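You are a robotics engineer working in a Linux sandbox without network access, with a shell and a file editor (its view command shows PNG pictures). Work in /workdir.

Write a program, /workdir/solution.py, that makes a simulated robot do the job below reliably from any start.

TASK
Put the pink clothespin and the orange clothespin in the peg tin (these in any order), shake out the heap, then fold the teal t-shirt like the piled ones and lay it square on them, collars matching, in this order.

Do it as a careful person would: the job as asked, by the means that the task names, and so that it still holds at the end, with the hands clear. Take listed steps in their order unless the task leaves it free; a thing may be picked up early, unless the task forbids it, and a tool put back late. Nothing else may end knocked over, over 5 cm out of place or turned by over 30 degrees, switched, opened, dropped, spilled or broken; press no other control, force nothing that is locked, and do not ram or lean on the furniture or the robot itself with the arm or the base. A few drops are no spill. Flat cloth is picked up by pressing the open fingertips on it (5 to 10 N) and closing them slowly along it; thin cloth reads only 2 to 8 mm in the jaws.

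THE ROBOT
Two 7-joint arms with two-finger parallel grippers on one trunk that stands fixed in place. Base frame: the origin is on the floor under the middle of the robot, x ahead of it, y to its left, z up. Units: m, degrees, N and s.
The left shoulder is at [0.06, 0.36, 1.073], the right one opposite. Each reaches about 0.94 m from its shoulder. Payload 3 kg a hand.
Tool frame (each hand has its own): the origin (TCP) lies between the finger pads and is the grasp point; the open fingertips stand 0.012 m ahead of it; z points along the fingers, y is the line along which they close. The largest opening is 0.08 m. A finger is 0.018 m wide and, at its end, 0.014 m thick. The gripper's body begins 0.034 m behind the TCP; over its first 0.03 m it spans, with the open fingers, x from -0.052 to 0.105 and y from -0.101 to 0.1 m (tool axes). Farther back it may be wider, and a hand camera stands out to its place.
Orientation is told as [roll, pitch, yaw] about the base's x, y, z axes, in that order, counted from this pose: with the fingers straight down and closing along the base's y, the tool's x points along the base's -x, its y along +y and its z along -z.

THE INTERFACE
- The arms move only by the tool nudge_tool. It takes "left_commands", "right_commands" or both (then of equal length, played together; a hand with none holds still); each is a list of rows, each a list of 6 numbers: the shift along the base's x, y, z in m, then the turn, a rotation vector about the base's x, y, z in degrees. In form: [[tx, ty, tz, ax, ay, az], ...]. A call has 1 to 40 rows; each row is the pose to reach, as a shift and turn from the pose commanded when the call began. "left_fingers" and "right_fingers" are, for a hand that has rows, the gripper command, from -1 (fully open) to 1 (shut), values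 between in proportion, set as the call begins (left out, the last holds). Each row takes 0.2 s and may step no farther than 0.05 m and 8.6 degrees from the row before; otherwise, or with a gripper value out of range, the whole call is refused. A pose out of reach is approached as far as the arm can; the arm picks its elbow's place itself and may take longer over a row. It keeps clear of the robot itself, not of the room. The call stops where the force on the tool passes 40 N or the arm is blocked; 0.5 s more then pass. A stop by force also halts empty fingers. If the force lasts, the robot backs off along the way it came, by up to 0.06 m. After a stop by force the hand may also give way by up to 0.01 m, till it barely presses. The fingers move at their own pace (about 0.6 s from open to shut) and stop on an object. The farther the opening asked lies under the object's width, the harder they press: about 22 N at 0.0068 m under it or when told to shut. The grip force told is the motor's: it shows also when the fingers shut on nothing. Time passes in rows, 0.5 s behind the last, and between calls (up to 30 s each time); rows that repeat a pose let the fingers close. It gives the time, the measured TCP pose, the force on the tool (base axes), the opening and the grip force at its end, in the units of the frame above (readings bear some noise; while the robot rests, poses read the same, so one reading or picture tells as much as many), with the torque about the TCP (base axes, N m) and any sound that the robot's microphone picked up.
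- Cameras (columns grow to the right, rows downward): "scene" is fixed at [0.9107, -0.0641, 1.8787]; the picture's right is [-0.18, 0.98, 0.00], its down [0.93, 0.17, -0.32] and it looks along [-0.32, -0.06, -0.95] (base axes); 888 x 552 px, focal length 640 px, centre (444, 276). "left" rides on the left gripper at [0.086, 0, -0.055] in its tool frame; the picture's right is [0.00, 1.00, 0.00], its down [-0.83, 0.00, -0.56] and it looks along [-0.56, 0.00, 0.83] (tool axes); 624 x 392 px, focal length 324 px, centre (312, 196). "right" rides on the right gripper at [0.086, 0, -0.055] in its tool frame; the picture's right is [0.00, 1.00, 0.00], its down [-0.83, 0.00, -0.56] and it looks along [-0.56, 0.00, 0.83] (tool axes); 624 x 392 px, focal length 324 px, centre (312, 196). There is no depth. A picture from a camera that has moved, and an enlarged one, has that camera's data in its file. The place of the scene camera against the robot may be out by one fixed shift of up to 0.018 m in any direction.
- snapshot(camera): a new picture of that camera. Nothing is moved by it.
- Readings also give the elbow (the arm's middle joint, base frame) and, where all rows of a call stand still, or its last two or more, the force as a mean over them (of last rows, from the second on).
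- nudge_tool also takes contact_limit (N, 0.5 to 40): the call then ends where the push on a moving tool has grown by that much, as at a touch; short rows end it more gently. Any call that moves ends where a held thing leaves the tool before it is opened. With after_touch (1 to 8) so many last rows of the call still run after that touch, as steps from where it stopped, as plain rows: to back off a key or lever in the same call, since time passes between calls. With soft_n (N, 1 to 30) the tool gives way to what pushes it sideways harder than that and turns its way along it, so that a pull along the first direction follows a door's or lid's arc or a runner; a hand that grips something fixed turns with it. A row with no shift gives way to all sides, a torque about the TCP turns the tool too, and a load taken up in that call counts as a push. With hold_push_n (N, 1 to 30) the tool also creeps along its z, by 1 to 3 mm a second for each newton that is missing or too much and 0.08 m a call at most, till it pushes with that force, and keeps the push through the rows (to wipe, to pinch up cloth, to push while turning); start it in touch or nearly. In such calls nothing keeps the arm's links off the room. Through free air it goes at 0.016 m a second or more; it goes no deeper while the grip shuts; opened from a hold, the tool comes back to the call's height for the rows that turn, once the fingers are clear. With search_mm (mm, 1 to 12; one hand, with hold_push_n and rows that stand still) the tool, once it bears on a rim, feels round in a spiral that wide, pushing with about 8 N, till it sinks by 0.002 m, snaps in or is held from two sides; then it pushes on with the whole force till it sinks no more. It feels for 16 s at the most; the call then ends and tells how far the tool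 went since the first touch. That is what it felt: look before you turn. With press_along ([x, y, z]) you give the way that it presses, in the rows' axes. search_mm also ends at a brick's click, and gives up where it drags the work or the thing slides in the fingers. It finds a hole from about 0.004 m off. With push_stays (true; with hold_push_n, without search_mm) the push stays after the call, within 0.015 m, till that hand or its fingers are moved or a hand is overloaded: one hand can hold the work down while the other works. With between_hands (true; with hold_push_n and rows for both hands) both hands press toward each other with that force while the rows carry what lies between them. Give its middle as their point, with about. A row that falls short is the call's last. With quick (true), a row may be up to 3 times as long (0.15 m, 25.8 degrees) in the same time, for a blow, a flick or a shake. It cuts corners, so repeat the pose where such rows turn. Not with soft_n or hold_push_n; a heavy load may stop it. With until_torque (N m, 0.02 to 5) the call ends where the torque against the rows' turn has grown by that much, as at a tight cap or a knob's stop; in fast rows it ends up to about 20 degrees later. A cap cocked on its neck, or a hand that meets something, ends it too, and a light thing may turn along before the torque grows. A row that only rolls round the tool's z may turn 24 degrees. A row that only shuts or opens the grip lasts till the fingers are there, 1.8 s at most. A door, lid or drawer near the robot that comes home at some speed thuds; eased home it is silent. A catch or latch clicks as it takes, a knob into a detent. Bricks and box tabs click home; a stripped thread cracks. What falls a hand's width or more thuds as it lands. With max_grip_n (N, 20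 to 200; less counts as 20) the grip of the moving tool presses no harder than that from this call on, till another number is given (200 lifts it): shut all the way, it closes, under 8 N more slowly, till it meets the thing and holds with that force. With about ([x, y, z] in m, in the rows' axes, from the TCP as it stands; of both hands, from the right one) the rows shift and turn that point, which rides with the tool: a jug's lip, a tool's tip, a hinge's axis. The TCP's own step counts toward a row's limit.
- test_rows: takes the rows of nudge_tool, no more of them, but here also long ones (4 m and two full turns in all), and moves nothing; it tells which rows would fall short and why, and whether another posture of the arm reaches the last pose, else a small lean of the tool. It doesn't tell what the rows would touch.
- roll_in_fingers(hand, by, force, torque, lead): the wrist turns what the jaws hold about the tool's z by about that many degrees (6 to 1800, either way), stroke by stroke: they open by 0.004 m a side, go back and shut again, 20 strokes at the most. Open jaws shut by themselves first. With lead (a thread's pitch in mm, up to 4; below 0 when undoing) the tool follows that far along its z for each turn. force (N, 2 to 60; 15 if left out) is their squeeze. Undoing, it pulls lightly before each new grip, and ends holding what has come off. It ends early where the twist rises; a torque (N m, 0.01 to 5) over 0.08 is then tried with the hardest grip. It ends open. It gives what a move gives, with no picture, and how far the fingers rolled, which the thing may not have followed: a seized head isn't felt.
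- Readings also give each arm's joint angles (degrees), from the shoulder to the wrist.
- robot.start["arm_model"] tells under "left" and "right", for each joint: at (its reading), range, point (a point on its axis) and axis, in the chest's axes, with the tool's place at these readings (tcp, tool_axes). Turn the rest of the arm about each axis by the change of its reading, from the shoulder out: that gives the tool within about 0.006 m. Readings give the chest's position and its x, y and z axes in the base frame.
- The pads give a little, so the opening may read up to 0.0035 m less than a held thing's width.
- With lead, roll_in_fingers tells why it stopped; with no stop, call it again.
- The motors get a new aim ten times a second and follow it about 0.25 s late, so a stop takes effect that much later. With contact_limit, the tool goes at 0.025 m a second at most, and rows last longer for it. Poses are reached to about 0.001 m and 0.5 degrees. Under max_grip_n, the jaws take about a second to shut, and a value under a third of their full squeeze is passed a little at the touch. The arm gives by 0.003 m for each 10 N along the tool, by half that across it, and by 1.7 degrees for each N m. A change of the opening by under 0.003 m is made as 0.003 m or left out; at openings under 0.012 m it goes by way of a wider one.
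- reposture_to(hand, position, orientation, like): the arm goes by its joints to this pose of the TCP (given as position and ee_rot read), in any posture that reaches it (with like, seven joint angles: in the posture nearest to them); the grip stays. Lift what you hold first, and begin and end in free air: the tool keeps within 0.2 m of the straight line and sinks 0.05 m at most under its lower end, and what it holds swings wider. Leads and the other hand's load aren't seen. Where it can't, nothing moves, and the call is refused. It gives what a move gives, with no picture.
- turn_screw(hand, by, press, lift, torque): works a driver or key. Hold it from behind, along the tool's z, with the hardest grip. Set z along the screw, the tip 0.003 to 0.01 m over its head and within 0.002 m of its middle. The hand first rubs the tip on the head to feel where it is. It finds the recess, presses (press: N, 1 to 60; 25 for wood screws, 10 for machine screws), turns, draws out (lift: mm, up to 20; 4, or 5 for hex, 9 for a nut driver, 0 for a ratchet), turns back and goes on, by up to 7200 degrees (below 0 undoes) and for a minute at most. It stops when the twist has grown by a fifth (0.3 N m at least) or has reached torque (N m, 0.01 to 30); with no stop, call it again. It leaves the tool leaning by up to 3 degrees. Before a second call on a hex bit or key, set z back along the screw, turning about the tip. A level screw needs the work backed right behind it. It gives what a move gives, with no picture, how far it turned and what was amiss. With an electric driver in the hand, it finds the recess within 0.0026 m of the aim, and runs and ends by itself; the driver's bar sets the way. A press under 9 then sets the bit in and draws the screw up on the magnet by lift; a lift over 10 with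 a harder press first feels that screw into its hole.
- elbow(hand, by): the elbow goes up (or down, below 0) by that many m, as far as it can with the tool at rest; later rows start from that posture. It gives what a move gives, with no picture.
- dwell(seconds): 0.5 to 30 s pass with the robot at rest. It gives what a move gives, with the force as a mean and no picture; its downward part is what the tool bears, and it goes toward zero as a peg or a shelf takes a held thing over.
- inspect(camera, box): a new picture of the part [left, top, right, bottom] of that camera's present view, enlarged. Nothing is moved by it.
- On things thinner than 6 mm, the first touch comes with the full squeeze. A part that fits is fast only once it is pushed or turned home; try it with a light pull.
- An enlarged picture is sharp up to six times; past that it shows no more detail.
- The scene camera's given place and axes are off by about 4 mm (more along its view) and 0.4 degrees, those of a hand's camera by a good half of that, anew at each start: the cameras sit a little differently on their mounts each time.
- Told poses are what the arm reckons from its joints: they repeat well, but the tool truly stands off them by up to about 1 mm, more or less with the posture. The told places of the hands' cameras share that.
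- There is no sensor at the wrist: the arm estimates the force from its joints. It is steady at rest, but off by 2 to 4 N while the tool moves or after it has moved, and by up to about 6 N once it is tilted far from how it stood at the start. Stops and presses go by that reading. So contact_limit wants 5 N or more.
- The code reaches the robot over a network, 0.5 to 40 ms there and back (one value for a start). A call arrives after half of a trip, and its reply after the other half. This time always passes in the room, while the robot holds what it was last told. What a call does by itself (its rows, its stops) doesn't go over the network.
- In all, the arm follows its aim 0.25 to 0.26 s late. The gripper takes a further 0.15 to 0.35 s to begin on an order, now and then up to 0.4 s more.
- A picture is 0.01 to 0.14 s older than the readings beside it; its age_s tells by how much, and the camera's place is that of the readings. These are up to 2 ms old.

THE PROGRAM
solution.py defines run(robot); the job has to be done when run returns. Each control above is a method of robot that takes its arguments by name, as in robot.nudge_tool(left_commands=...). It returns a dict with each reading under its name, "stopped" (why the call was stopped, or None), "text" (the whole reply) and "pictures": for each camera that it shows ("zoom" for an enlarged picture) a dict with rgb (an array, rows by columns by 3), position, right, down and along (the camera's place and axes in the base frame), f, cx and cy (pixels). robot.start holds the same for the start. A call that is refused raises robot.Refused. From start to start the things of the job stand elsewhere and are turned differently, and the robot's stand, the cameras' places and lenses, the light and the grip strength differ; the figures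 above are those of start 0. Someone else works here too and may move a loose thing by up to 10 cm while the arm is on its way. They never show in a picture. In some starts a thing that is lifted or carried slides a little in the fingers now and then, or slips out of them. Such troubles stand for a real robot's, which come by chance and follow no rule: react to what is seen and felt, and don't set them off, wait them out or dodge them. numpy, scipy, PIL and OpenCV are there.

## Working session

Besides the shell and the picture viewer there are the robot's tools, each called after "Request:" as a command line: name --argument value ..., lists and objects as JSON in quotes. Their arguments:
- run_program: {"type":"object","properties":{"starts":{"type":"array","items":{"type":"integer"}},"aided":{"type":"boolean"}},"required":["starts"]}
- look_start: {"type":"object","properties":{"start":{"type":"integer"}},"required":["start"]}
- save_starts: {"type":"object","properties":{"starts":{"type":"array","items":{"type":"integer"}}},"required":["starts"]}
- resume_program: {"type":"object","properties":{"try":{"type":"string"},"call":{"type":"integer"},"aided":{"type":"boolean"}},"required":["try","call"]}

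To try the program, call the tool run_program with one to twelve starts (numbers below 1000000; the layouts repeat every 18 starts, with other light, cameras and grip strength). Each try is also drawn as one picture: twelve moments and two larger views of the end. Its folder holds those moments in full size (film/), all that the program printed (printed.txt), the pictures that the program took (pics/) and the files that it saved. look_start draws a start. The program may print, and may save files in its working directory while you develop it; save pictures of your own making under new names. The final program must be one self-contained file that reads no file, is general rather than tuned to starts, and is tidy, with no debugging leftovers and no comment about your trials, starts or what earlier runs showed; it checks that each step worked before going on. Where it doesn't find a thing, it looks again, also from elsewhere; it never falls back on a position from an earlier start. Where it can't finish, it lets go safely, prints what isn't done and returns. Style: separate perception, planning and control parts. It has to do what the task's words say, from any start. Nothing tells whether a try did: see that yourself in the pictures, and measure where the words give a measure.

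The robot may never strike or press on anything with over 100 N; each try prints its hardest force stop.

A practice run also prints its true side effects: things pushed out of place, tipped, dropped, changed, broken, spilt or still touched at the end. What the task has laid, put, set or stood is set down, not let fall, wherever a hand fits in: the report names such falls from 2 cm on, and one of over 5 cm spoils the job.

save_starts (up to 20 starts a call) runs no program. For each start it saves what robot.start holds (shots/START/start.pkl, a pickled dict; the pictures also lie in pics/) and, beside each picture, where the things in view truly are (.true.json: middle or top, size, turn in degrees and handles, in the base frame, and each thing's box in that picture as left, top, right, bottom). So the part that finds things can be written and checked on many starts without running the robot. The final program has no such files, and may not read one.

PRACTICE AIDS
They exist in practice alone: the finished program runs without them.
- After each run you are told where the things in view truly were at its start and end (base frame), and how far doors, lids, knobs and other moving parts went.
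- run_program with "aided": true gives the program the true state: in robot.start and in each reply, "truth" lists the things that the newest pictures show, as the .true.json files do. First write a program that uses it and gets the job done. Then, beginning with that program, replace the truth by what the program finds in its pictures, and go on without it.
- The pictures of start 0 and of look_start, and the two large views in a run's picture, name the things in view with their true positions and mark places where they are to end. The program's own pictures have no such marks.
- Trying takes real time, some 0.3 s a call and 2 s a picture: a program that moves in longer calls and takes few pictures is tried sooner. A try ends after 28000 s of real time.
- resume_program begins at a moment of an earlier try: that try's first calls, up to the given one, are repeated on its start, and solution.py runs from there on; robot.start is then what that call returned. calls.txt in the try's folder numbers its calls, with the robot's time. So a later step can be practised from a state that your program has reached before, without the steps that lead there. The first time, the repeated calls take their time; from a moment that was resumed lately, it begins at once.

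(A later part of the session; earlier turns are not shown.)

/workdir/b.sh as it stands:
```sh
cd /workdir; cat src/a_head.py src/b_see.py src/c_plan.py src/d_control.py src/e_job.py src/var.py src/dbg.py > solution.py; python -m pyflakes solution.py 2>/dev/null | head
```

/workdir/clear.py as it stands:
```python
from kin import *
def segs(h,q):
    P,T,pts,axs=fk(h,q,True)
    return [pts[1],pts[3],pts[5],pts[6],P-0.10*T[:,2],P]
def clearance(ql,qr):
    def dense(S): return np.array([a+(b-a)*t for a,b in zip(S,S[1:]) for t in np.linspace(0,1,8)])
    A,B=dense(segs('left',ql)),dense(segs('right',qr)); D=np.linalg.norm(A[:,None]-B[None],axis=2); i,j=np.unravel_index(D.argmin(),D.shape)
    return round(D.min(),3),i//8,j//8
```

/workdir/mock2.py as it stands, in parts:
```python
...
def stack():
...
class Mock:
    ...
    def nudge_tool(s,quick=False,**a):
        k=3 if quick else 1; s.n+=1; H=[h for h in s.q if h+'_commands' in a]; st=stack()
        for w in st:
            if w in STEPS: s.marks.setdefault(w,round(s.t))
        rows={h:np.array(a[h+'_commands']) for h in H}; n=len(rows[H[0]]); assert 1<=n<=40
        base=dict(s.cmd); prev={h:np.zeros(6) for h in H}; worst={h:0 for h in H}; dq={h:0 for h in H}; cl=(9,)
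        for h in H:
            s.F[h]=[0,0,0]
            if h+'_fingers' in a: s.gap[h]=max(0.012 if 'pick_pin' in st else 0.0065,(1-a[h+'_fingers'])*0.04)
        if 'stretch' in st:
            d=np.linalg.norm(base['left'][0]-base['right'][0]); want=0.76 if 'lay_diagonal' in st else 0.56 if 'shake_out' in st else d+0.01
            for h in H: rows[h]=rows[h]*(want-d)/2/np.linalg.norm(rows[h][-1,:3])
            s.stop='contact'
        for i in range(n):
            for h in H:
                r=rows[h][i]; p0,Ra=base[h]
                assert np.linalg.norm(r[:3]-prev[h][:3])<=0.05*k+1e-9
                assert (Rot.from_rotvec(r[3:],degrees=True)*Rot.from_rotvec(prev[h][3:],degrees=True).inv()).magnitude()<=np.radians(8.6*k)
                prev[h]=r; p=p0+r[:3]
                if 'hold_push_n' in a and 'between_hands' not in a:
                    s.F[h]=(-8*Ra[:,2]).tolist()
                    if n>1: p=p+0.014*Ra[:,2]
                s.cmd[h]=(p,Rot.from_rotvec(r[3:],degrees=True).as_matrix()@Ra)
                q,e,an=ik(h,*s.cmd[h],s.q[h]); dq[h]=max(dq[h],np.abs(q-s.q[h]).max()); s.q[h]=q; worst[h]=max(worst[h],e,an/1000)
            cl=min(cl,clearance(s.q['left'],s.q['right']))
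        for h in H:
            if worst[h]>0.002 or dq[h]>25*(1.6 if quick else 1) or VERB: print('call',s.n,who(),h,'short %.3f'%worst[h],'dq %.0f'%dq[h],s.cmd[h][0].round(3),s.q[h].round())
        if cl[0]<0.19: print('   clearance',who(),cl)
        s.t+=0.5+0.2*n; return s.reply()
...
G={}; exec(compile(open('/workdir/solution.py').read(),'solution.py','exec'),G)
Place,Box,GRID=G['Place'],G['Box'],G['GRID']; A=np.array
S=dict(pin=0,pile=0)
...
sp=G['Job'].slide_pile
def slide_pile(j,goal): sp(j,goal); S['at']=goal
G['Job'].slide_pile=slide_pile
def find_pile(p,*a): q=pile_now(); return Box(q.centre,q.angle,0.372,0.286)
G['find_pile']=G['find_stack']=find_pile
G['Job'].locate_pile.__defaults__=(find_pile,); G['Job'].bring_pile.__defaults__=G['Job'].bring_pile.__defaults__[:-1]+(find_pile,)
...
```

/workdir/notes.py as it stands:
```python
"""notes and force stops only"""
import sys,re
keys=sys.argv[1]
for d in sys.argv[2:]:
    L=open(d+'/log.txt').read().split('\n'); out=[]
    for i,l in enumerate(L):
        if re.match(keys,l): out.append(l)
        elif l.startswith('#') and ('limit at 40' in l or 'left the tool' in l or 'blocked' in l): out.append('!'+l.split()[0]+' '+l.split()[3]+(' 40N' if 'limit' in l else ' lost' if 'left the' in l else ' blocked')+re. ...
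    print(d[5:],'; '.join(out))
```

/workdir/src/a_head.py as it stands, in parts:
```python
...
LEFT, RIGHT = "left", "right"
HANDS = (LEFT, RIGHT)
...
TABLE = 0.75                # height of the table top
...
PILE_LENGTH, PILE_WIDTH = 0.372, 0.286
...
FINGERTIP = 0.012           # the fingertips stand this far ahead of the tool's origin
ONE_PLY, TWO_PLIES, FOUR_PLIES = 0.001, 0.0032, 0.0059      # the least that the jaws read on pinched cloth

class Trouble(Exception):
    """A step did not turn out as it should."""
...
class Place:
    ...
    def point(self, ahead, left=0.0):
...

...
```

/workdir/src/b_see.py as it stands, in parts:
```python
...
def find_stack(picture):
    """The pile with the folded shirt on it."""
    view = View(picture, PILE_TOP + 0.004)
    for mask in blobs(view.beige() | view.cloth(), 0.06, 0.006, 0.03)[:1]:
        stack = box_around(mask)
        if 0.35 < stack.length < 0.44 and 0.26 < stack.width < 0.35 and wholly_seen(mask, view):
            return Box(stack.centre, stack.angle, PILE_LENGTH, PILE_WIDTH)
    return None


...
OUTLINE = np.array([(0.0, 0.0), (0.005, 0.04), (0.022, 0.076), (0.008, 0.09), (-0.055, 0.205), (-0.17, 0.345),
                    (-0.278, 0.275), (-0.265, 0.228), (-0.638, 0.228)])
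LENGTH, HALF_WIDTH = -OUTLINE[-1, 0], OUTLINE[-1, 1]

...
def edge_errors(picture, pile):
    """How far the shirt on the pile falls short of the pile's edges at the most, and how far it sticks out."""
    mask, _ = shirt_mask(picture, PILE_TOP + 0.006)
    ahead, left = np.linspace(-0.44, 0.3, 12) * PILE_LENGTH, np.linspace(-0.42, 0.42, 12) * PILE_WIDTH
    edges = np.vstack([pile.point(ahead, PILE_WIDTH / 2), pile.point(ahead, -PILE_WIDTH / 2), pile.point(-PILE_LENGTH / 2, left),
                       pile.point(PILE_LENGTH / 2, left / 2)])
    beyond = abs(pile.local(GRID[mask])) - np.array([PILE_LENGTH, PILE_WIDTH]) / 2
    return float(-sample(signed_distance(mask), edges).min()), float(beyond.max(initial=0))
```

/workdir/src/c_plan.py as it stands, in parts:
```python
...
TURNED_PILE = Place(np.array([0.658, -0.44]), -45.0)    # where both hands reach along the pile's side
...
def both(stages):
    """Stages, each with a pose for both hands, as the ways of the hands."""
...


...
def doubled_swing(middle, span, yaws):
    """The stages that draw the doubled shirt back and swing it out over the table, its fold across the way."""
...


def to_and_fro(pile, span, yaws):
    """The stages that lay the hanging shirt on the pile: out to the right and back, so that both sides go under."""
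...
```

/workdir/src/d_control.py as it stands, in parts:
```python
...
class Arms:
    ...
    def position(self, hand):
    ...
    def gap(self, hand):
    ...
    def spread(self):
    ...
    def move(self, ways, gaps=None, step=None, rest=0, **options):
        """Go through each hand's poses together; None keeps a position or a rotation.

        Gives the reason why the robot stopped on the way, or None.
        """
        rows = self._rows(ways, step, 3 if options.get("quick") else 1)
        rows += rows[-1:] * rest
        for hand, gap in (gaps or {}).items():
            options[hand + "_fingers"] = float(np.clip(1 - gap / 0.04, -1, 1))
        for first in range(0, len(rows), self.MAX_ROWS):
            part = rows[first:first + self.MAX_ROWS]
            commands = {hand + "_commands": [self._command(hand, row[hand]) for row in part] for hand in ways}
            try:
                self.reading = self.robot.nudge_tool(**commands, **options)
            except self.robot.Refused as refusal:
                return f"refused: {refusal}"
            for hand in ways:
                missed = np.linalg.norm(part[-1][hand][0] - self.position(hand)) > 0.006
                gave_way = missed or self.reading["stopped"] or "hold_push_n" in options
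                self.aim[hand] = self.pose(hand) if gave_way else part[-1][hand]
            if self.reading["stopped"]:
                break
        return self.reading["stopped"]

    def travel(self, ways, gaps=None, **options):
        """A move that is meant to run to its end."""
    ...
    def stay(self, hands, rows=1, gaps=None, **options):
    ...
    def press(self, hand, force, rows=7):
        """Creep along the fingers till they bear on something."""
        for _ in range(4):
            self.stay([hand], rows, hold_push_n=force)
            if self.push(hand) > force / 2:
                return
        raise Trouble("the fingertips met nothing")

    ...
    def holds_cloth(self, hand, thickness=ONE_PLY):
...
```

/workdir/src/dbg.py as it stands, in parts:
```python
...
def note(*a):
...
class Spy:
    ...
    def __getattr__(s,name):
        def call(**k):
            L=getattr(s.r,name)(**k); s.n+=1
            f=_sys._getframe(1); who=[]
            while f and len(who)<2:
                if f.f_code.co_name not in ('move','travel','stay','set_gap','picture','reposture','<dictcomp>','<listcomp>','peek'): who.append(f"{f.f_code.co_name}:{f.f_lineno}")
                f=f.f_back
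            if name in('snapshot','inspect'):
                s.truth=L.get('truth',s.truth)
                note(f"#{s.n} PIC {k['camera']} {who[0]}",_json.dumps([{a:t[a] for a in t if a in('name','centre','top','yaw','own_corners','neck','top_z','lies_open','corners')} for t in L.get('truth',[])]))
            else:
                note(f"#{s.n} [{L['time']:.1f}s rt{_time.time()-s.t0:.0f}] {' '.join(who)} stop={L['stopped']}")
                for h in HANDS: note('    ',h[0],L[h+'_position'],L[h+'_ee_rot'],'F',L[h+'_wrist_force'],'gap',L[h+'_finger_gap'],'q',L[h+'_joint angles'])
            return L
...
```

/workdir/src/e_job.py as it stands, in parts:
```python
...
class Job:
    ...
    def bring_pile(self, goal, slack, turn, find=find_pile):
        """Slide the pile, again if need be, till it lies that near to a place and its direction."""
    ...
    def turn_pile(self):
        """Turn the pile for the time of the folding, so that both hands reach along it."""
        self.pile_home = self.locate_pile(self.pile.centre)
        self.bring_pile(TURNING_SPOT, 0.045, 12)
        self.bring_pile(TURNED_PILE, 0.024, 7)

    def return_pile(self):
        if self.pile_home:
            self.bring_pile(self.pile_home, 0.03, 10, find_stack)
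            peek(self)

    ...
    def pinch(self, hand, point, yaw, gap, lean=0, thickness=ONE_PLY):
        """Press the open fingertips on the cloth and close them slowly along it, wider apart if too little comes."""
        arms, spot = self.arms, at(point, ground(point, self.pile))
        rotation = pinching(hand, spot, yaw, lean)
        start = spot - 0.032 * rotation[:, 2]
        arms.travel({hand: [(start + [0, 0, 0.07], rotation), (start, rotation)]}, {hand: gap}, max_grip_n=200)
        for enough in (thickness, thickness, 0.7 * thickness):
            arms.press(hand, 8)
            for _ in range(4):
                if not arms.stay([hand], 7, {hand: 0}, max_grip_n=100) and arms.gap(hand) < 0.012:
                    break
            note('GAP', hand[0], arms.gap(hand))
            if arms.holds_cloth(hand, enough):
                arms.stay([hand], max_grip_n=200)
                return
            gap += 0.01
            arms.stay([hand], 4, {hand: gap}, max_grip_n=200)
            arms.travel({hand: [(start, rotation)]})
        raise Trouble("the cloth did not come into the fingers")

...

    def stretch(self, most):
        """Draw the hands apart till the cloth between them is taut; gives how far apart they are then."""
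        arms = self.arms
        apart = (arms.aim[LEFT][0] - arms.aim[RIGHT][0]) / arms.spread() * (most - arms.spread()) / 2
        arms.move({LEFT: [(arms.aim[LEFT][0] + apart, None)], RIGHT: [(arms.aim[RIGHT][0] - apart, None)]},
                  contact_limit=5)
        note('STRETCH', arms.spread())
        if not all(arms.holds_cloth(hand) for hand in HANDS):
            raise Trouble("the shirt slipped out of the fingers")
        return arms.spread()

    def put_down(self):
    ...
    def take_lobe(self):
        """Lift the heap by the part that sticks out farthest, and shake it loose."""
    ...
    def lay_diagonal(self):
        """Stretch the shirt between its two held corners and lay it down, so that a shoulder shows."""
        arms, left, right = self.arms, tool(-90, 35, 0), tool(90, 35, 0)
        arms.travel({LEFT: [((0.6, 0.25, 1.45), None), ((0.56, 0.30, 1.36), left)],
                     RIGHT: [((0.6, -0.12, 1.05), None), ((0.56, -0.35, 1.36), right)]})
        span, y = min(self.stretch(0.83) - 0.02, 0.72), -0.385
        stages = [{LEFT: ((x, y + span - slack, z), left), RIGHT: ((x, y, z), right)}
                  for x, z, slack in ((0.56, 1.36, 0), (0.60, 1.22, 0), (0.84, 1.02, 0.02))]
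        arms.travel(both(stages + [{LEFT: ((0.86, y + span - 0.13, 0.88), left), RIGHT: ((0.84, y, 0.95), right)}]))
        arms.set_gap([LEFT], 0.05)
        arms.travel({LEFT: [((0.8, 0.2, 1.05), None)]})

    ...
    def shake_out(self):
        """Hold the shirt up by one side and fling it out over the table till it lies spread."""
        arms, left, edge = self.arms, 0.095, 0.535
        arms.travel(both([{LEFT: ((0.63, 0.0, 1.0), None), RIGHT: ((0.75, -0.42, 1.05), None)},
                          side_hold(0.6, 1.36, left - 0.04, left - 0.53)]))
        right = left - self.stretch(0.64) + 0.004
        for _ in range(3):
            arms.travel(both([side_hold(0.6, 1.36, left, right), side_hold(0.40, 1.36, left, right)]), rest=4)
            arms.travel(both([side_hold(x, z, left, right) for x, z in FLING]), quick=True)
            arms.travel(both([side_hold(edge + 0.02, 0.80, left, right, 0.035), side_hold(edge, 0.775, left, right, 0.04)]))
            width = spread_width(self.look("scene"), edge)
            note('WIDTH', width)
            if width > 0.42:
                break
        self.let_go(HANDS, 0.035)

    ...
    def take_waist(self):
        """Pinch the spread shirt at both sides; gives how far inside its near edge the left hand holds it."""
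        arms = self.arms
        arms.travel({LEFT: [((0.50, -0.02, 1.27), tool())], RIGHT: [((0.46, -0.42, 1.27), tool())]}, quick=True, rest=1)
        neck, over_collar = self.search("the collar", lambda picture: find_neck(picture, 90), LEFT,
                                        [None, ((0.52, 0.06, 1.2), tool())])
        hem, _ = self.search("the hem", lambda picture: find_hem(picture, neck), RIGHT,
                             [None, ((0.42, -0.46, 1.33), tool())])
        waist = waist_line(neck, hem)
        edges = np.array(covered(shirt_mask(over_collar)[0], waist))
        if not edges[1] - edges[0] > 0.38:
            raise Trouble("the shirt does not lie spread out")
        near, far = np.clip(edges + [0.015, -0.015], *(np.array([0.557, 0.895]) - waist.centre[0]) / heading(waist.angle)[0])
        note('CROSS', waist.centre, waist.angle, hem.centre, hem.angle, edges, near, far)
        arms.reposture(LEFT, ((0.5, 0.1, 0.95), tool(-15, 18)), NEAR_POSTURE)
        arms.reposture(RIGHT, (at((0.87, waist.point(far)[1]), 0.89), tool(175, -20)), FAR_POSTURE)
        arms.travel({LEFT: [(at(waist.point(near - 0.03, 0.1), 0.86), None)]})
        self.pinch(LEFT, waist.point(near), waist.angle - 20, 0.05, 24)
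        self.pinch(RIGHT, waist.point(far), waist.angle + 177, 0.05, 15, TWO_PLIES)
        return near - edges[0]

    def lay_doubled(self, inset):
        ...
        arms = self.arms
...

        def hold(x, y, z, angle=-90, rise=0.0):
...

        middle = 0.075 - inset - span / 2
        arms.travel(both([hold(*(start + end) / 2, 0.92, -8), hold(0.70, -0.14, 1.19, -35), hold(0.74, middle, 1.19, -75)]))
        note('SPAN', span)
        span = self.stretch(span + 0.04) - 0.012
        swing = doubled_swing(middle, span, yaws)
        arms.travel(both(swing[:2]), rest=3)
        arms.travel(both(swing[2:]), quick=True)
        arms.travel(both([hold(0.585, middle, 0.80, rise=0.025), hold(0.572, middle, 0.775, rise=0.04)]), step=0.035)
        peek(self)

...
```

```bash
cd /workdir && python - <<'E'
import re
def sub(path, old, new):
    s=open(path).read(); assert s.count(old)==1,(path,old,s.count(old)); open(path,'w').write(s.replace(old,new))
sub('src/a_head.py','ONE_PLY, TWO_PLIES, FOUR_PLIES = 0.001, 0.0032, 0.0059 ','ONE_PLY, TWO_PLIES, FOUR_PLIES = 0.001, 0.0037, 0.0059 ')
sub('src/b_see.py','if 0.35 < stack.length < 0.44','if 0.33 < stack.length < 0.44')
sub('src/b_see.py','''    edges = np.vstack([pile.point(ahead, PILE_WIDTH / 2), pile.point(ahead, -PILE_WIDTH / 2), pile.point(-PILE_LENGTH / 2, left),
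                       pile.point(PILE_LENGTH / 2, left / 2)])
''','''    edges = np.vstack([pile.point(ahead, PILE_WIDTH / 2), pile.point(ahead, -PILE_WIDTH / 2),
                       pile.point(-PILE_LENGTH / 2, left), pile.point(PILE_LENGTH / 2 - NECK_DEPTH, left / 2)])
''')
sub('src/b_see.py','LENGTH, HALF_WIDTH = -OUTLINE[-1, 0], OUTLINE[-1, 1]','LENGTH, HALF_WIDTH, NECK_DEPTH = -OUTLINE[-1, 0], OUTLINE[-1, 1], OUTLINE[2, 0]')
sub('src/d_control.py','self.position(hand)) > 0.006','self.position(hand)) > 0.002')
e='src/e_job.py'
sub(e,'self.bring_pile(TURNED_PILE, 0.024, 7)','self.bring_pile(TURNED_PILE, 0.026, 9)')
sub(e,'self.bring_pile(self.pile_home, 0.03, 10, find_stack)','self.bring_pile(self.pile_home, 0.027, 10, find_stack)')
sub(e,'''            arms.press(hand, 8)
            for _ in range(4):
                if not arms.stay([hand], 7, {hand: 0}, max_grip_n=100) and arms.gap(hand) < 0.012:
''','''            arms.press(hand, 8)
            if arms.position(hand)[2] < TABLE + FINGERTIP + 0.0016:     # on the bare top the fingertips would scrape
                arms.travel({hand: [(arms.aim[hand][0] + [0, 0, 0.004], None)]}); note('EASE')
            for _ in range(4):
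                if not arms.stay([hand], 7, {hand: 0}, max_grip_n=20) and arms.gap(hand) < 0.012:
''')
sub(e,'''        note('STRETCH', arms.spread())
        if not all(arms.holds_cloth(hand) for hand in HANDS):
            raise Trouble("the shirt slipped out of the fingers")
        return arms.spread()
''','''        note('STRETCH', arms.spread())
        self.check_hold()
        return arms.spread()
''')
sub(e,'''    def stretch(self, most):
        """Draw the hands apart till the cloth between them is taut; gives how far apart they are then."""
''','''    def check_hold(self):
        note('HOLD', self.arms.gap(LEFT), self.arms.gap(RIGHT))
        if not all(self.arms.holds_cloth(hand) for hand in HANDS):
            raise Trouble("the shirt slipped out of the fingers")

    def stretch(self, most):
        """Draw the hands that far apart, or till the cloth is taut; gives how far apart they are then."""
''')
sub(e,'min(self.stretch(0.83) - 0.02, 0.72), -0.385','self.stretch(0.73) - 0.012, -0.385')
sub(e,'self.stretch(0.64) + 0.004','self.stretch(0.56) + 0.004')
sub(e,'if width > 0.42:','if width > 0.40:')
sub(e,'np.array([0.557, 0.895])','np.array([0.569, 0.895])')
sub(e,'waist.angle - 20, 0.05, 24)','waist.angle - 20, 0.055, 24, TWO_PLIES)')
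sub(e,'waist.angle + 177, 0.05, 15, TWO_PLIES)','waist.angle + 177, 0.055, 15, TWO_PLIES)')
sub(e,'''        note('SPAN', span)
        span = self.stretch(span + 0.04) - 0.012
        swing = doubled_swing(middle, span, yaws)
        arms.travel(both(swing[:2]), rest=3)
''','''        note('SPAN', span)
        span += 0.028
        swing = doubled_swing(middle, span, yaws)
        arms.travel(both(swing[:2]), rest=3)
        self.check_hold()
''')
sub(e,'hold(0.572, middle, 0.775, rise=0.04)','hold(0.572, middle, 0.771, rise=0.04)')
sub(e,'''        note('SPAN', span)
        stages = to_and_fro(pile, self.stretch(span + 0.04) - 0.008, yaws)
        arms.travel(both(stages[:1]), rest=2)
''','''        note('SPAN', span); note('PILEAT', pile.centre, pile.angle)
        stages = to_and_fro(pile, span + 0.008, yaws)
        arms.travel(both(stages[:1]), rest=2)
        self.check_hold()
''')
sub(e,'''        for _ in range(4):
            try:
                self.take_lobe()''','''        for _ in range(1):
            try:
                self.take_lobe()''')
sub('src/dbg.py',"""'gap',L[h+'_finger_gap'],'q'""","""'gap',L[h+'_finger_gap'],'grip',L[h+'_gripper_force'],'q'""")
E
sh b.sh; python mock2.py 0 2>&1 | tail -12; grep -n "stretch" mock2.py | head
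```

```text
call 55 slide_pile:879 bring_pile:889 right short 0.000 dq 37 [ 0.417 -0.461  0.93 ] [ 21. -22. -43. 162. -18.  34. -50.]
call 57 slide_pile:873 bring_pile:889 right short 0.000 dq 36 [ 0.425 -0.453  0.792] [  31.   17.  -35.  155.   63.   16. -110.]
call 61 slide_pile:879 bring_pile:889 right short 0.000 dq 38 [ 0.453 -0.496  0.93 ] [ 34. -17. -58. 154. -15.  34. -55.]
~~~~~~~~~~~~~~~~^^^^^^^^^^^^^^^^^^^^^^^
  File "solution.py", line 1168, in call
    L=getattr(s.r,name)(**k); s.n+=1
  File "/workdir/mock2.py", line 50, in nudge_tool
    assert np.linalg.norm(r[:3]-prev[h][:3])<=0.05*k+1e-9
           ^^^^^^^^^^^^^^^^^^^^^^^^^^^^^^^^^^^^^^^^^^^^^^
AssertionError

time 114.20000000000002 {'put_pins_in_tin': 0, 'slide_pile': 59, 'take_lobe': 82, 'take_tail': 101, 'lay_diagonal': 110}
43:        if 'stretch' in st:
```

```bash
cd /workdir && python - <<'E'
s=open('mock2.py').read()
a=s.index("        if 'stretch' in st:"); b=s.index("        for i in range(n):")
s=s[:a]+s[b:]
s=s.replace("def slide_pile(j,goal): sp(j,goal); S['at']=goal","def slide_pile(j,goal):\n    sp(j,goal); S['at']=goal\n    if '-o' in sys.argv and goal is G['TURNED_PILE']:\n        o=[float(v) for v in sys.argv[sys.argv.index('-o')+1].split(',')]; S['at']=Place(goal.centre+o[:2],goal.angle+o[2])")
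open('mock2.py','w').write(s)
E
python mock2.py 0 2>&1 | tail -12; for o in 0.025,0,8.9 0.018,-0.018,-8.9 -0.025,0,8.9 0,-0.025,8.9 0,0.025,-8.9 ; do echo == $o; python mock2.py 0 -o " $o" 2>&1 | grep -E "lay_on_pile:|check_fold"; done; python notes.py 'PILE ' runs/027_* | cut -c1-200
```

```text
call 89 shake_out:1020 fold_shirt:1137 right short 0.000 dq 40 [ 0.74  -0.461  0.95 ] [  33.   35.  -46.  105.   38.   40. -122.]
call 93 take_waist:1033 fold_shirt:1138 left short 0.000 dq 46 [ 0.5  -0.02  1.27] [ 85.   8. -49.  82.   6.  93.  37.]
call 93 take_waist:1033 fold_shirt:1138 right short 0.000 dq 44 [ 0.46 -0.42  1.27] [ 100.   46. -136.  114.   31.  101.  -40.]
  repost left [ 30.  -1.   0. 146. -15.  18.  29.] (np.float64(0.454), np.int64(1), np.int64(0))
  repost right [  -4.   58.   25.   66.  -37.   44. -145.] (np.float64(0.41), np.int64(4), np.int64(1))
   clearance press:629 pinch:918 (np.float64(0.182), np.int64(2), np.int64(1))
   clearance pinch:922 take_waist:1048 (np.float64(0.182), np.int64(2), np.int64(1))
   clearance pinch:926 take_waist:1048 (np.float64(0.182), np.int64(2), np.int64(1))
   clearance lay_doubled:1061 fold_shirt:1138 (np.float64(0.187), np.int64(2), np.int64(1))
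call 116 let_go:935 take_fold_end:1086 right short 0.000 dq 33 [ 0.445 -0.308  0.911] [-14. -14.  26. 165.  18.  16. -91.]
   clearance lay_on_pile:1114 fold_shirt:1141 (np.float64(0.188), np.int64(2), np.int64(1))
time 226.1 {'put_pins_in_tin': 0, 'slide_pile': 59, 'take_lobe': 82, 'take_tail': 101, 'lay_diagonal': 110, 'take_shoulder': 121, 'shake_out': 129, 'take_waist': 141, 'lay_doubled': 163, 'take_fold_end': 174, 'take_collar_end': 187, 'lay_on_pile': 197}
== 0.025,0,8.9
== 0.018,-0.018,-8.9
== -0.025,0,8.9
   clearance lay_on_pile:1114 fold_shirt:1141 (np.float64(0.173), np.int64(2), np.int64(1))
== 0,-0.025,8.9
== 0,0.025,-8.9
   clearance lay_on_pile:1114 fold_shirt:1141 (np.float64(0.188), np.int64(2), np.int64(1))
027_start1 PILE [0.0211, -0.0096] 5.8263; PILE [0.0056, 0.0177] 8.1301; PILE [0.007, 0.0148] 8.1301; PILE [0.0064, 0.011] 6.2156; !#115 pinch:920 40Nr; PILE [-0.025, -0.0087] 1.2863
027_start10 PILE [0.041, -0.0101] 9.8939; PILE [0.0113, 0.0075] 5.4403; !#125 pinch:920 40Nr; !#188 stretch:939 lostl
027_start11 PILE [0.0395, -0.0134] 9.0903; PILE [0.0065, 0.0004] 4.2142; !#99 pinch:920 40Nr; !#184 slide_pile:876 40Nr; PILE [-0.0248, -0.0149] -4.7751
027_start12 PILE [0.0472, -0.0065] 10.9228; PILE [0.0148, -0.0022] 3.5763; PILE [0.015, -0.0008] 3.5035; !#176 stretch:939 lostl
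027_start15 PILE [0.0355, -0.0114] 9.0771; PILE [0.0057, 0.0088] 5.7106; PILE [-0.0116, 0.0006] 2.0192
027_start16 PILE [0.0406, -0.0099] 9.52; PILE [0.0128, 0.0108] 5.5275; PILE [-0.0133, -0.0027] -0.3689
027_start17 PILE [0.0359, -0.0105] 8.8264; PILE [0.0067, 0.0073] 4.7636; !#113 pinch:920 40Nr; PILE [-0.0084, 0.0014] 1.3194
027_start2 PILE [0.0358, -0.0122] 8.7462; PILE [0.0076, 0.0098] 5.7106; !#111 pinch:920 40Nr; PILE [0.0106, -0.0034] 3.0532
027_start5 PILE [0.0407, -0.0103] 10.0975; PILE [0.0107, 0.004] 4.6001; PILE [-0.0091, -0.0036] 1.1452
027_start6 PILE [0.0404, -0.0119] 7.5614; PILE [0.0148, 0.0095] 5.1944; !#128 stretch:939 lostr
027_start7 PILE [0.0359, -0.015] 8.9726; PILE [0.0147, -0.0079] 4.3987; PILE [-0.0251, 0.0014] 3.221
027_start9 PILE [0.0335, -0.017] 6.254; PILE [-0.0249, -0.0008] 1.8199
```

Request:
run_program --starts '[20,25,34,30,24,28,18,21,22,26,31,32]' --aided true

```text
start 20: the program ran to its end; ended at 337 s after 210 calls; force stops 0; side effects: none; picture: runs/028_start20/film.png
truly, at the start (base frame, m): pink clothespin middle [0.65, -0.58, 0.758], turned -80.0 degrees; peg tin inside top [0.659, 0.321, 0.754], turned -98.0 degrees; orange clothespin middle [0.763, -0.578, 0.758], turned -90.0 degrees; teal t-shirt middle [0.736, -0.025, 0.791], its own corners (two of the hem, then the upper outer ends) [[0.831, -0.012, 0.759], [0.728, -0.047, 0.751], [0.822, 0.082, 0.758], [0.811, -0.089, 0.751]], the middle of its top edge [0.63, 0.009, 0.754], 12% lying open; peg tin middle [0.659, 0.321, 0.767], turned -98.0 degrees; folded beige t-shirt middle [0.765, -0.399, 0.779], turned -87.0 degrees; folded grey t-shirt middle [0.77, -0.405, 0.759], turned -90.0 degrees
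truly, at the end (base frame, m): pink clothespin middle [0.659, 0.339, 0.762], turned -98.0 degrees; peg tin inside top [0.659, 0.321, 0.754], turned -98.0 degrees; orange clothespin middle [0.655, 0.298, 0.762], turned -99.0 degrees; teal t-shirt middle [0.739, -0.405, 0.8], its own corners (two of the hem, then the upper outer ends) [[0.905, -0.316, 0.791], [0.877, -0.415, 0.791], [0.788, -0.361, 0.79], [0.761, -0.453, 0.799]], the middle of its top edge [0.912, -0.37, 0.794], 28% lying open; folded beige t-shirt middle [0.761, -0.399, 0.779], turned -86.0 degrees; folded grey t-shirt middle [0.763, -0.393, 0.759], turned -86.0 degrees

start 25: the program ran to its end; ended at 320 s after 188 calls; force stops 0; side effects: none; picture: runs/028_start25/film.png
truly, at the start (base frame, m): pink clothespin middle [0.642, -0.59, 0.758], turned -80.0 degrees; peg tin inside top [0.639, 0.294, 0.754], turned -74.0 degrees; orange clothespin middle [0.75, -0.579, 0.758], turned -81.0 degrees; teal t-shirt middle [0.724, 0.005, 0.791], its own corners (two of the hem, then the upper outer ends) [[0.629, -0.008, 0.759], [0.732, 0.027, 0.751], [0.638, -0.102, 0.758], [0.649, 0.069, 0.751]], the middle of its top edge [0.83, -0.029, 0.754], 12% lying open; peg tin middle [0.639, 0.294, 0.767], turned -74.0 degrees; folded beige t-shirt middle [0.762, -0.393, 0.779], turned -88.0 degrees
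truly, at the end (base frame, m): pink clothespin middle [0.642, 0.27, 0.762], turned -74.0 degrees; peg tin inside top [0.639, 0.294, 0.754], turned -74.0 degrees; orange clothespin middle [0.635, 0.312, 0.762], turned -75.0 degrees; teal t-shirt middle [0.741, -0.388, 0.801], its own corners (two of the hem, then the upper outer ends) [[0.891, -0.336, 0.791], [0.873, -0.401, 0.791], [0.788, -0.34, 0.79], [0.771, -0.442, 0.805]], the middle of its top edge [0.919, -0.353, 0.791], 28% lying open; folded beige t-shirt middle [0.765, -0.387, 0.779], turned -85.0 degrees; folded grey t-shirt middle [0.77, -0.383, 0.759], turned -86.0 degrees
truly, parts that move: brown carton back bottom flap turns from 90 (shut) to 0 (open) degrees: 0 at the start, 0 to 0 on the way, 0 at the end

start 34: the program ran to its end; ended at 345 s after 208 calls; force stops 0; side effects: none; picture: runs/028_start34/film.png
truly, at the start (base frame, m): pink clothespin middle [0.629, -0.589, 0.758], turned -99.0 degrees; peg tin inside top [0.654, 0.303, 0.754], turned -72.0 degrees; orange clothespin middle [0.761, -0.576, 0.758], turned -96.0 degrees; teal t-shirt middle [0.736, -0.025, 0.791], its own corners (two of the hem, then the upper outer ends) [[0.831, -0.012, 0.759], [0.728, -0.047, 0.751], [0.822, 0.082, 0.758], [0.811, -0.089, 0.751]], the middle of its top edge [0.63, 0.009, 0.754], 12% lying open; peg tin middle [0.654, 0.303, 0.767], turned -72.0 degrees; folded beige t-shirt middle [0.765, -0.399, 0.779], turned -87.0 degrees; folded grey t-shirt middle [0.77, -0.405, 0.759], turned -90.0 degrees
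truly, at the end (base frame, m): pink clothespin middle [0.654, 0.283, 0.762], turned -73.0 degrees; peg tin inside top [0.654, 0.303, 0.754], turned -72.0 degrees; orange clothespin middle [0.647, 0.318, 0.762], turned -75.0 degrees; teal t-shirt middle [0.716, -0.402, 0.802], its own corners (two of the hem, then the upper outer ends) [[0.855, -0.36, 0.791], [0.846, -0.402, 0.794], [0.78, -0.41, 0.79], [0.736, -0.453, 0.799]], the middle of its top edge [0.894, -0.368, 0.791], 28% lying open; folded beige t-shirt middle [0.734, -0.4, 0.779], turned -85.0 degrees; folded grey t-shirt middle [0.739, -0.394, 0.759], turned -85.0 degrees
truly, parts that move: brown carton back bottom flap turns from 90 (shut) to 0 (open) degrees: 0 at the start, 0 to 0 on the way, 0 at the end
Not done: sliding the pile back to its place (the pile did not slide as it should)

start 30: the program ran to its end; ended at 357 s after 207 calls; force stops 0; side effects: none; picture: runs/028_start30/film.png
truly, at the start (base frame, m): pink clothespin middle [0.645, -0.584, 0.758], turned -81.0 degrees; peg tin inside top [0.665, 0.298, 0.754], turned -97.0 degrees; orange clothespin middle [0.777, -0.573, 0.758], turned -89.0 degrees; teal t-shirt middle [0.724, 0.005, 0.791], its own corners (two of the hem, then the upper outer ends) [[0.629, -0.008, 0.759], [0.732, 0.027, 0.751], [0.638, -0.102, 0.758], [0.649, 0.069, 0.751]], the middle of its top edge [0.83, -0.029, 0.754], 12% lying open; peg tin middle [0.665, 0.298, 0.767], turned -97.0 degrees
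truly, at the end (base frame, m): pink clothespin middle [0.662, 0.319, 0.762], turned -96.0 degrees; peg tin inside top [0.665, 0.298, 0.754], turned -97.0 degrees; orange clothespin middle [0.663, 0.276, 0.762], turned -97.0 degrees; teal t-shirt middle [0.716, -0.415, 0.802], its own corners (two of the hem, then the upper outer ends) [[0.861, -0.358, 0.794], [0.841, -0.394, 0.8], [0.778, -0.369, 0.79], [0.75, -0.473, 0.803]], the middle of its top edge [0.894, -0.395, 0.791], 27% lying open; folded beige t-shirt middle [0.744, -0.407, 0.779], turned -85.0 degrees; folded grey t-shirt middle [0.746, -0.399, 0.759], turned -85.0 degrees
Not done: sliding the pile back to its place (the pile did not slide as it should)

start 24: the program ran to its end; ended at 328 s after 201 calls; force stops 0; side effects: none; picture: runs/028_start24/film.png
truly, at the start (base frame, m): pink clothespin middle [0.677, -0.592, 0.758], turned -96.0 degrees; peg tin inside top [0.672, 0.308, 0.754], turned -85.0 degrees; orange clothespin middle [0.78, -0.57, 0.758], turned -90.0 degrees; teal t-shirt middle [0.736, -0.025, 0.791], its own corners (two of the hem, then the upper outer ends) [[0.831, -0.012, 0.759], [0.728, -0.047, 0.751], [0.822, 0.082, 0.758], [0.811, -0.089, 0.751]], the middle of its top edge [0.63, 0.009, 0.754], 12% lying open; peg tin middle [0.672, 0.308, 0.767], turned -85.0 degrees
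truly, at the end (base frame, m): pink clothespin middle [0.669, 0.288, 0.762], turned -86.0 degrees; peg tin inside top [0.672, 0.308, 0.754], turned -85.0 degrees; orange clothespin middle [0.669, 0.329, 0.762], turned -88.0 degrees; teal t-shirt middle [0.749, -0.397, 0.8], its own corners (two of the hem, then the upper outer ends) [[0.894, -0.309, 0.8], [0.875, -0.383, 0.79], [0.817, -0.333, 0.79], [0.754, -0.442, 0.799]], the middle of its top edge [0.925, -0.36, 0.791], 28% lying open; folded beige t-shirt middle [0.76, -0.391, 0.779], turned -84.0 degrees; folded grey t-shirt middle [0.765, -0.387, 0.759], turned -85.0 degrees
truly, parts that move: brown carton back bottom flap turns from 90 (shut) to 0 (open) degrees: 0 at the start, 0 to 0 on the way, 0 at the end

start 28: the program ran to its end; ended at 309 s after 194 calls; force stops 0; side effects: none; picture: runs/028_start28/film.png
truly, at the start (base frame, m): pink clothespin middle [0.66, -0.587, 0.758], turned -76.0 degrees; peg tin inside top [0.654, 0.312, 0.754], turned -109.0 degrees; orange clothespin middle [0.774, -0.576, 0.758], turned -84.0 degrees; teal t-shirt middle [0.736, -0.025, 0.791], its own corners (two of the hem, then the upper outer ends) [[0.831, -0.012, 0.759], [0.728, -0.047, 0.751], [0.822, 0.082, 0.758], [0.811, -0.089, 0.751]], the middle of its top edge [0.63, 0.009, 0.754], 12% lying open; folded beige t-shirt middle [0.765, -0.399, 0.779], turned -87.0 degrees; folded grey t-shirt middle [0.77, -0.405, 0.759], turned -90.0 degrees
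truly, at the end (base frame, m): pink clothespin middle [0.658, 0.331, 0.762], turned -108.0 degrees; peg tin inside top [0.654, 0.312, 0.754], turned -109.0 degrees; orange clothespin middle [0.649, 0.289, 0.762], turned -108.0 degrees; teal t-shirt middle [0.737, -0.406, 0.802], its own corners (two of the hem, then the upper outer ends) [[0.861, -0.355, 0.797], [0.876, -0.407, 0.798], [0.772, -0.37, 0.79], [0.781, -0.452, 0.81]], the middle of its top edge [0.919, -0.39, 0.791], 28% lying open; folded beige t-shirt middle [0.767, -0.394, 0.779], turned -85.0 degrees; folded grey t-shirt middle [0.77, -0.391, 0.759], turned -86.0 degrees

start 18: the program ran to its end; ended at 364 s after 223 calls; force stops 1, the hardest at 40 N; side effects: none; picture: runs/028_start18/film.png
truly, at the start (base frame, m): pink clothespin middle [0.677, -0.593, 0.758], turned -98.0 degrees; peg tin inside top [0.658, 0.321, 0.754], turned -101.0 degrees; orange clothespin middle [0.78, -0.57, 0.758], turned -90.0 degrees; teal t-shirt middle [0.724, 0.005, 0.791], its own corners (two of the hem, then the upper outer ends) [[0.629, -0.008, 0.759], [0.732, 0.027, 0.751], [0.638, -0.102, 0.758], [0.649, 0.069, 0.751]], the middle of its top edge [0.83, -0.029, 0.754], 12% lying open; folded beige t-shirt middle [0.765, -0.399, 0.779], turned -87.0 degrees; folded grey t-shirt middle [0.77, -0.405, 0.759], turned -90.0 degrees; peg tin middle [0.658, 0.321, 0.767], turned -101.0 degrees
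truly, at the end (base frame, m): pink clothespin middle [0.657, 0.34, 0.762], turned -99.0 degrees; peg tin inside top [0.658, 0.321, 0.754], turned -101.0 degrees; orange clothespin middle [0.655, 0.299, 0.762], turned -99.0 degrees; teal t-shirt middle [0.712, -0.4, 0.802], its own corners (two of the hem, then the upper outer ends) [[0.812, -0.278, 0.801], [0.856, -0.424, 0.797], [0.765, -0.403, 0.79], [0.755, -0.449, 0.801]], the middle of its top edge [0.893, -0.394, 0.791], 27% lying open; folded beige t-shirt middle [0.732, -0.395, 0.779], turned -87.0 degrees; folded grey t-shirt middle [0.74, -0.392, 0.759], turned -87.0 degrees
truly, parts that move: brown carton back bottom flap turns from 90 (shut) to 0 (open) degrees: 0 at the start, 0 to 0 on the way, 0 at the end
Trying again: the pink pin was missed
Not done: sliding the pile back to its place (the pile did not slide as it should)

start 21: the program ran to its end; ended at 326 s after 204 calls; force stops 0; side effects: none; picture: runs/028_start21/film.png
truly, at the start (base frame, m): pink clothespin middle [0.632, -0.586, 0.758], turned -86.0 degrees; peg tin inside top [0.659, 0.318, 0.754], turned -68.0 degrees; orange clothespin middle [0.747, -0.575, 0.758], turned -91.0 degrees; teal t-shirt middle [0.724, 0.005, 0.791], its own corners (two of the hem, then the upper outer ends) [[0.629, -0.008, 0.759], [0.732, 0.027, 0.751], [0.638, -0.102, 0.758], [0.649, 0.069, 0.751]], the middle of its top edge [0.83, -0.029, 0.754], 12% lying open; peg tin middle [0.659, 0.318, 0.767], turned -68.0 degrees
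truly, at the end (base frame, m): pink clothespin middle [0.662, 0.299, 0.762], turned -69.0 degrees; peg tin inside top [0.659, 0.318, 0.754], turned -68.0 degrees; orange clothespin middle [0.649, 0.332, 0.762], turned -68.0 degrees; teal t-shirt middle [0.71, -0.413, 0.801], its own corners (two of the hem, then the upper outer ends) [[0.865, -0.351, 0.791], [0.834, -0.405, 0.797], [0.768, -0.391, 0.79], [0.738, -0.442, 0.809]], the middle of its top edge [0.89, -0.383, 0.791], 28% lying open; folded beige t-shirt middle [0.733, -0.405, 0.779], turned -85.0 degrees; folded grey t-shirt middle [0.74, -0.399, 0.759], turned -85.0 degrees
truly, parts that move: brown carton back bottom flap turns from 90 (shut) to 0 (open) degrees: 0 at the start, 0 to 0 on the way, 0 at the end
Not done: sliding the pile back to its place (the pile did not slide as it should)

start 22: the program ran to its end; ended at 341 s after 209 calls; force stops 0; side effects: none; picture: runs/028_start22/film.png
truly, at the start (base frame, m): pink clothespin middle [0.643, -0.592, 0.758], turned -82.0 degrees; peg tin inside top [0.682, 0.314, 0.754], turned -106.0 degrees; orange clothespin middle [0.74, -0.591, 0.758], turned -93.0 degrees; teal t-shirt middle [0.736, -0.025, 0.791], its own corners (two of the hem, then the upper outer ends) [[0.831, -0.012, 0.759], [0.728, -0.047, 0.751], [0.822, 0.082, 0.758], [0.811, -0.089, 0.751]], the middle of its top edge [0.63, 0.009, 0.754], 12% lying open; folded beige t-shirt middle [0.76, -0.366, 0.779], turned -88.0 degrees
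truly, at the end (base frame, m): pink clothespin middle [0.681, 0.333, 0.762], turned -104.0 degrees; peg tin inside top [0.682, 0.314, 0.754], turned -106.0 degrees; orange clothespin middle [0.671, 0.291, 0.762], turned -107.0 degrees; teal t-shirt middle [0.736, -0.363, 0.801], its own corners (two of the hem, then the upper outer ends) [[0.867, -0.317, 0.792], [0.88, -0.382, 0.79], [0.797, -0.351, 0.79], [0.768, -0.411, 0.801]], the middle of its top edge [0.919, -0.33, 0.791], 29% lying open; folded beige t-shirt middle [0.765, -0.357, 0.779], turned -87.0 degrees; folded grey t-shirt middle [0.768, -0.356, 0.759], turned -88.0 degrees
truly, parts that move: brown carton back bottom flap turns from 90 (shut) to 0 (open) degrees: 0 at the start, 0 to 0 on the way, 0 at the end

start 26: the program ran to its end; ended at 326 s after 206 calls; force stops 0; side effects: none; picture: runs/028_start26/film.png
truly, at the start (base frame, m): pink clothespin middle [0.657, -0.573, 0.758], turned -93.0 degrees; peg tin inside top [0.678, 0.317, 0.754], turned -120.0 degrees; orange clothespin middle [0.774, -0.589, 0.758], turned -88.0 degrees; teal t-shirt middle [0.736, -0.025, 0.791], its own corners (two of the hem, then the upper outer ends) [[0.831, -0.012, 0.759], [0.728, -0.047, 0.751], [0.822, 0.082, 0.758], [0.811, -0.089, 0.751]], the middle of its top edge [0.63, 0.009, 0.754], 12% lying open; peg tin middle [0.678, 0.317, 0.767], turned -120.0 degrees
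truly, at the end (base frame, m): pink clothespin middle [0.683, 0.337, 0.762], turned -123.0 degrees; peg tin inside top [0.678, 0.317, 0.754], turned -120.0 degrees; orange clothespin middle [0.668, 0.298, 0.762], turned -121.0 degrees; teal t-shirt middle [0.736, -0.397, 0.802], its own corners (two of the hem, then the upper outer ends) [[0.904, -0.315, 0.792], [0.844, -0.373, 0.795], [0.789, -0.379, 0.79], [0.755, -0.448, 0.798]], the middle of its top edge [0.915, -0.375, 0.791], 27% lying open; folded beige t-shirt middle [0.765, -0.391, 0.779], turned -86.0 degrees; folded grey t-shirt middle [0.767, -0.389, 0.759], turned -87.0 degrees
truly, parts that move: brown carton back bottom flap turns from 90 (shut) to 0 (open) degrees: 0 at the start, 0 to 0 on the way, 0 at the end

start 31: the program ran to its end; ended at 314 s after 205 calls; force stops 0; side effects: none; picture: runs/028_start31/film.png
truly, at the start (base frame, m): pink clothespin middle [0.658, -0.577, 0.758], turned -90.0 degrees; peg tin inside top [0.657, 0.295, 0.754], turned -120.0 degrees; orange clothespin middle [0.763, -0.59, 0.758], turned -82.0 degrees; teal t-shirt middle [0.736, -0.025, 0.791], its own corners (two of the hem, then the upper outer ends) [[0.831, -0.012, 0.759], [0.728, -0.047, 0.751], [0.822, 0.082, 0.758], [0.811, -0.089, 0.751]], the middle of its top edge [0.63, 0.009, 0.754], 12% lying open; peg tin middle [0.657, 0.295, 0.767], turned -120.0 degrees; folded beige t-shirt middle [0.765, -0.399, 0.779], turned -87.0 degrees; folded grey t-shirt middle [0.77, -0.405, 0.759], turned -90.0 degrees
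truly, at the end (base frame, m): pink clothespin middle [0.663, 0.317, 0.762], turned -120.0 degrees; peg tin inside top [0.657, 0.295, 0.754], turned -120.0 degrees; orange clothespin middle [0.647, 0.277, 0.762], turned -119.0 degrees; teal t-shirt middle [0.735, -0.405, 0.801], its own corners (two of the hem, then the upper outer ends) [[0.87, -0.36, 0.794], [0.89, -0.43, 0.79], [0.8, -0.357, 0.79], [0.758, -0.44, 0.807]], the middle of its top edge [0.909, -0.369, 0.791], 28% lying open; folded beige t-shirt middle [0.763, -0.4, 0.779], turned -85.0 degrees; folded grey t-shirt middle [0.767, -0.395, 0.759], turned -86.0 degrees

start 32: the program ran to its end; ended at 301 s after 190 calls; force stops 1, the hardest at 40 N; side effects: none; picture: runs/028_start32/film.png
truly, at the start (base frame, m): pink clothespin middle [0.648, -0.595, 0.758], turned -94.0 degrees; peg tin inside top [0.673, 0.291, 0.754], turned -62.0 degrees; orange clothespin middle [0.76, -0.597, 0.758], turned -90.0 degrees; teal t-shirt middle [0.736, -0.025, 0.791], its own corners (two of the hem, then the upper outer ends) [[0.831, -0.012, 0.759], [0.728, -0.047, 0.751], [0.822, 0.082, 0.758], [0.811, -0.089, 0.751]], the middle of its top edge [0.63, 0.009, 0.754], 12% lying open
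truly, at the end (base frame, m): pink clothespin middle [0.677, 0.272, 0.762], turned -64.0 degrees; peg tin inside top [0.673, 0.291, 0.754], turned -62.0 degrees; orange clothespin middle [0.661, 0.311, 0.762], turned -64.0 degrees; teal t-shirt middle [0.724, -0.407, 0.801], its own corners (two of the hem, then the upper outer ends) [[0.857, -0.37, 0.791], [0.849, -0.417, 0.794], [0.769, -0.369, 0.79], [0.765, -0.454, 0.804]], the middle of its top edge [0.911, -0.407, 0.791], 28% lying open; folded beige t-shirt middle [0.747, -0.398, 0.779], turned -87.0 degrees; folded grey t-shirt middle [0.751, -0.396, 0.759], turned -87.0 degrees
truly, parts that move: brown carton back bottom flap turns from 90 (shut) to 0 (open) degrees: 0 at the start, 0 to 0 on the way, 0 at the end
```

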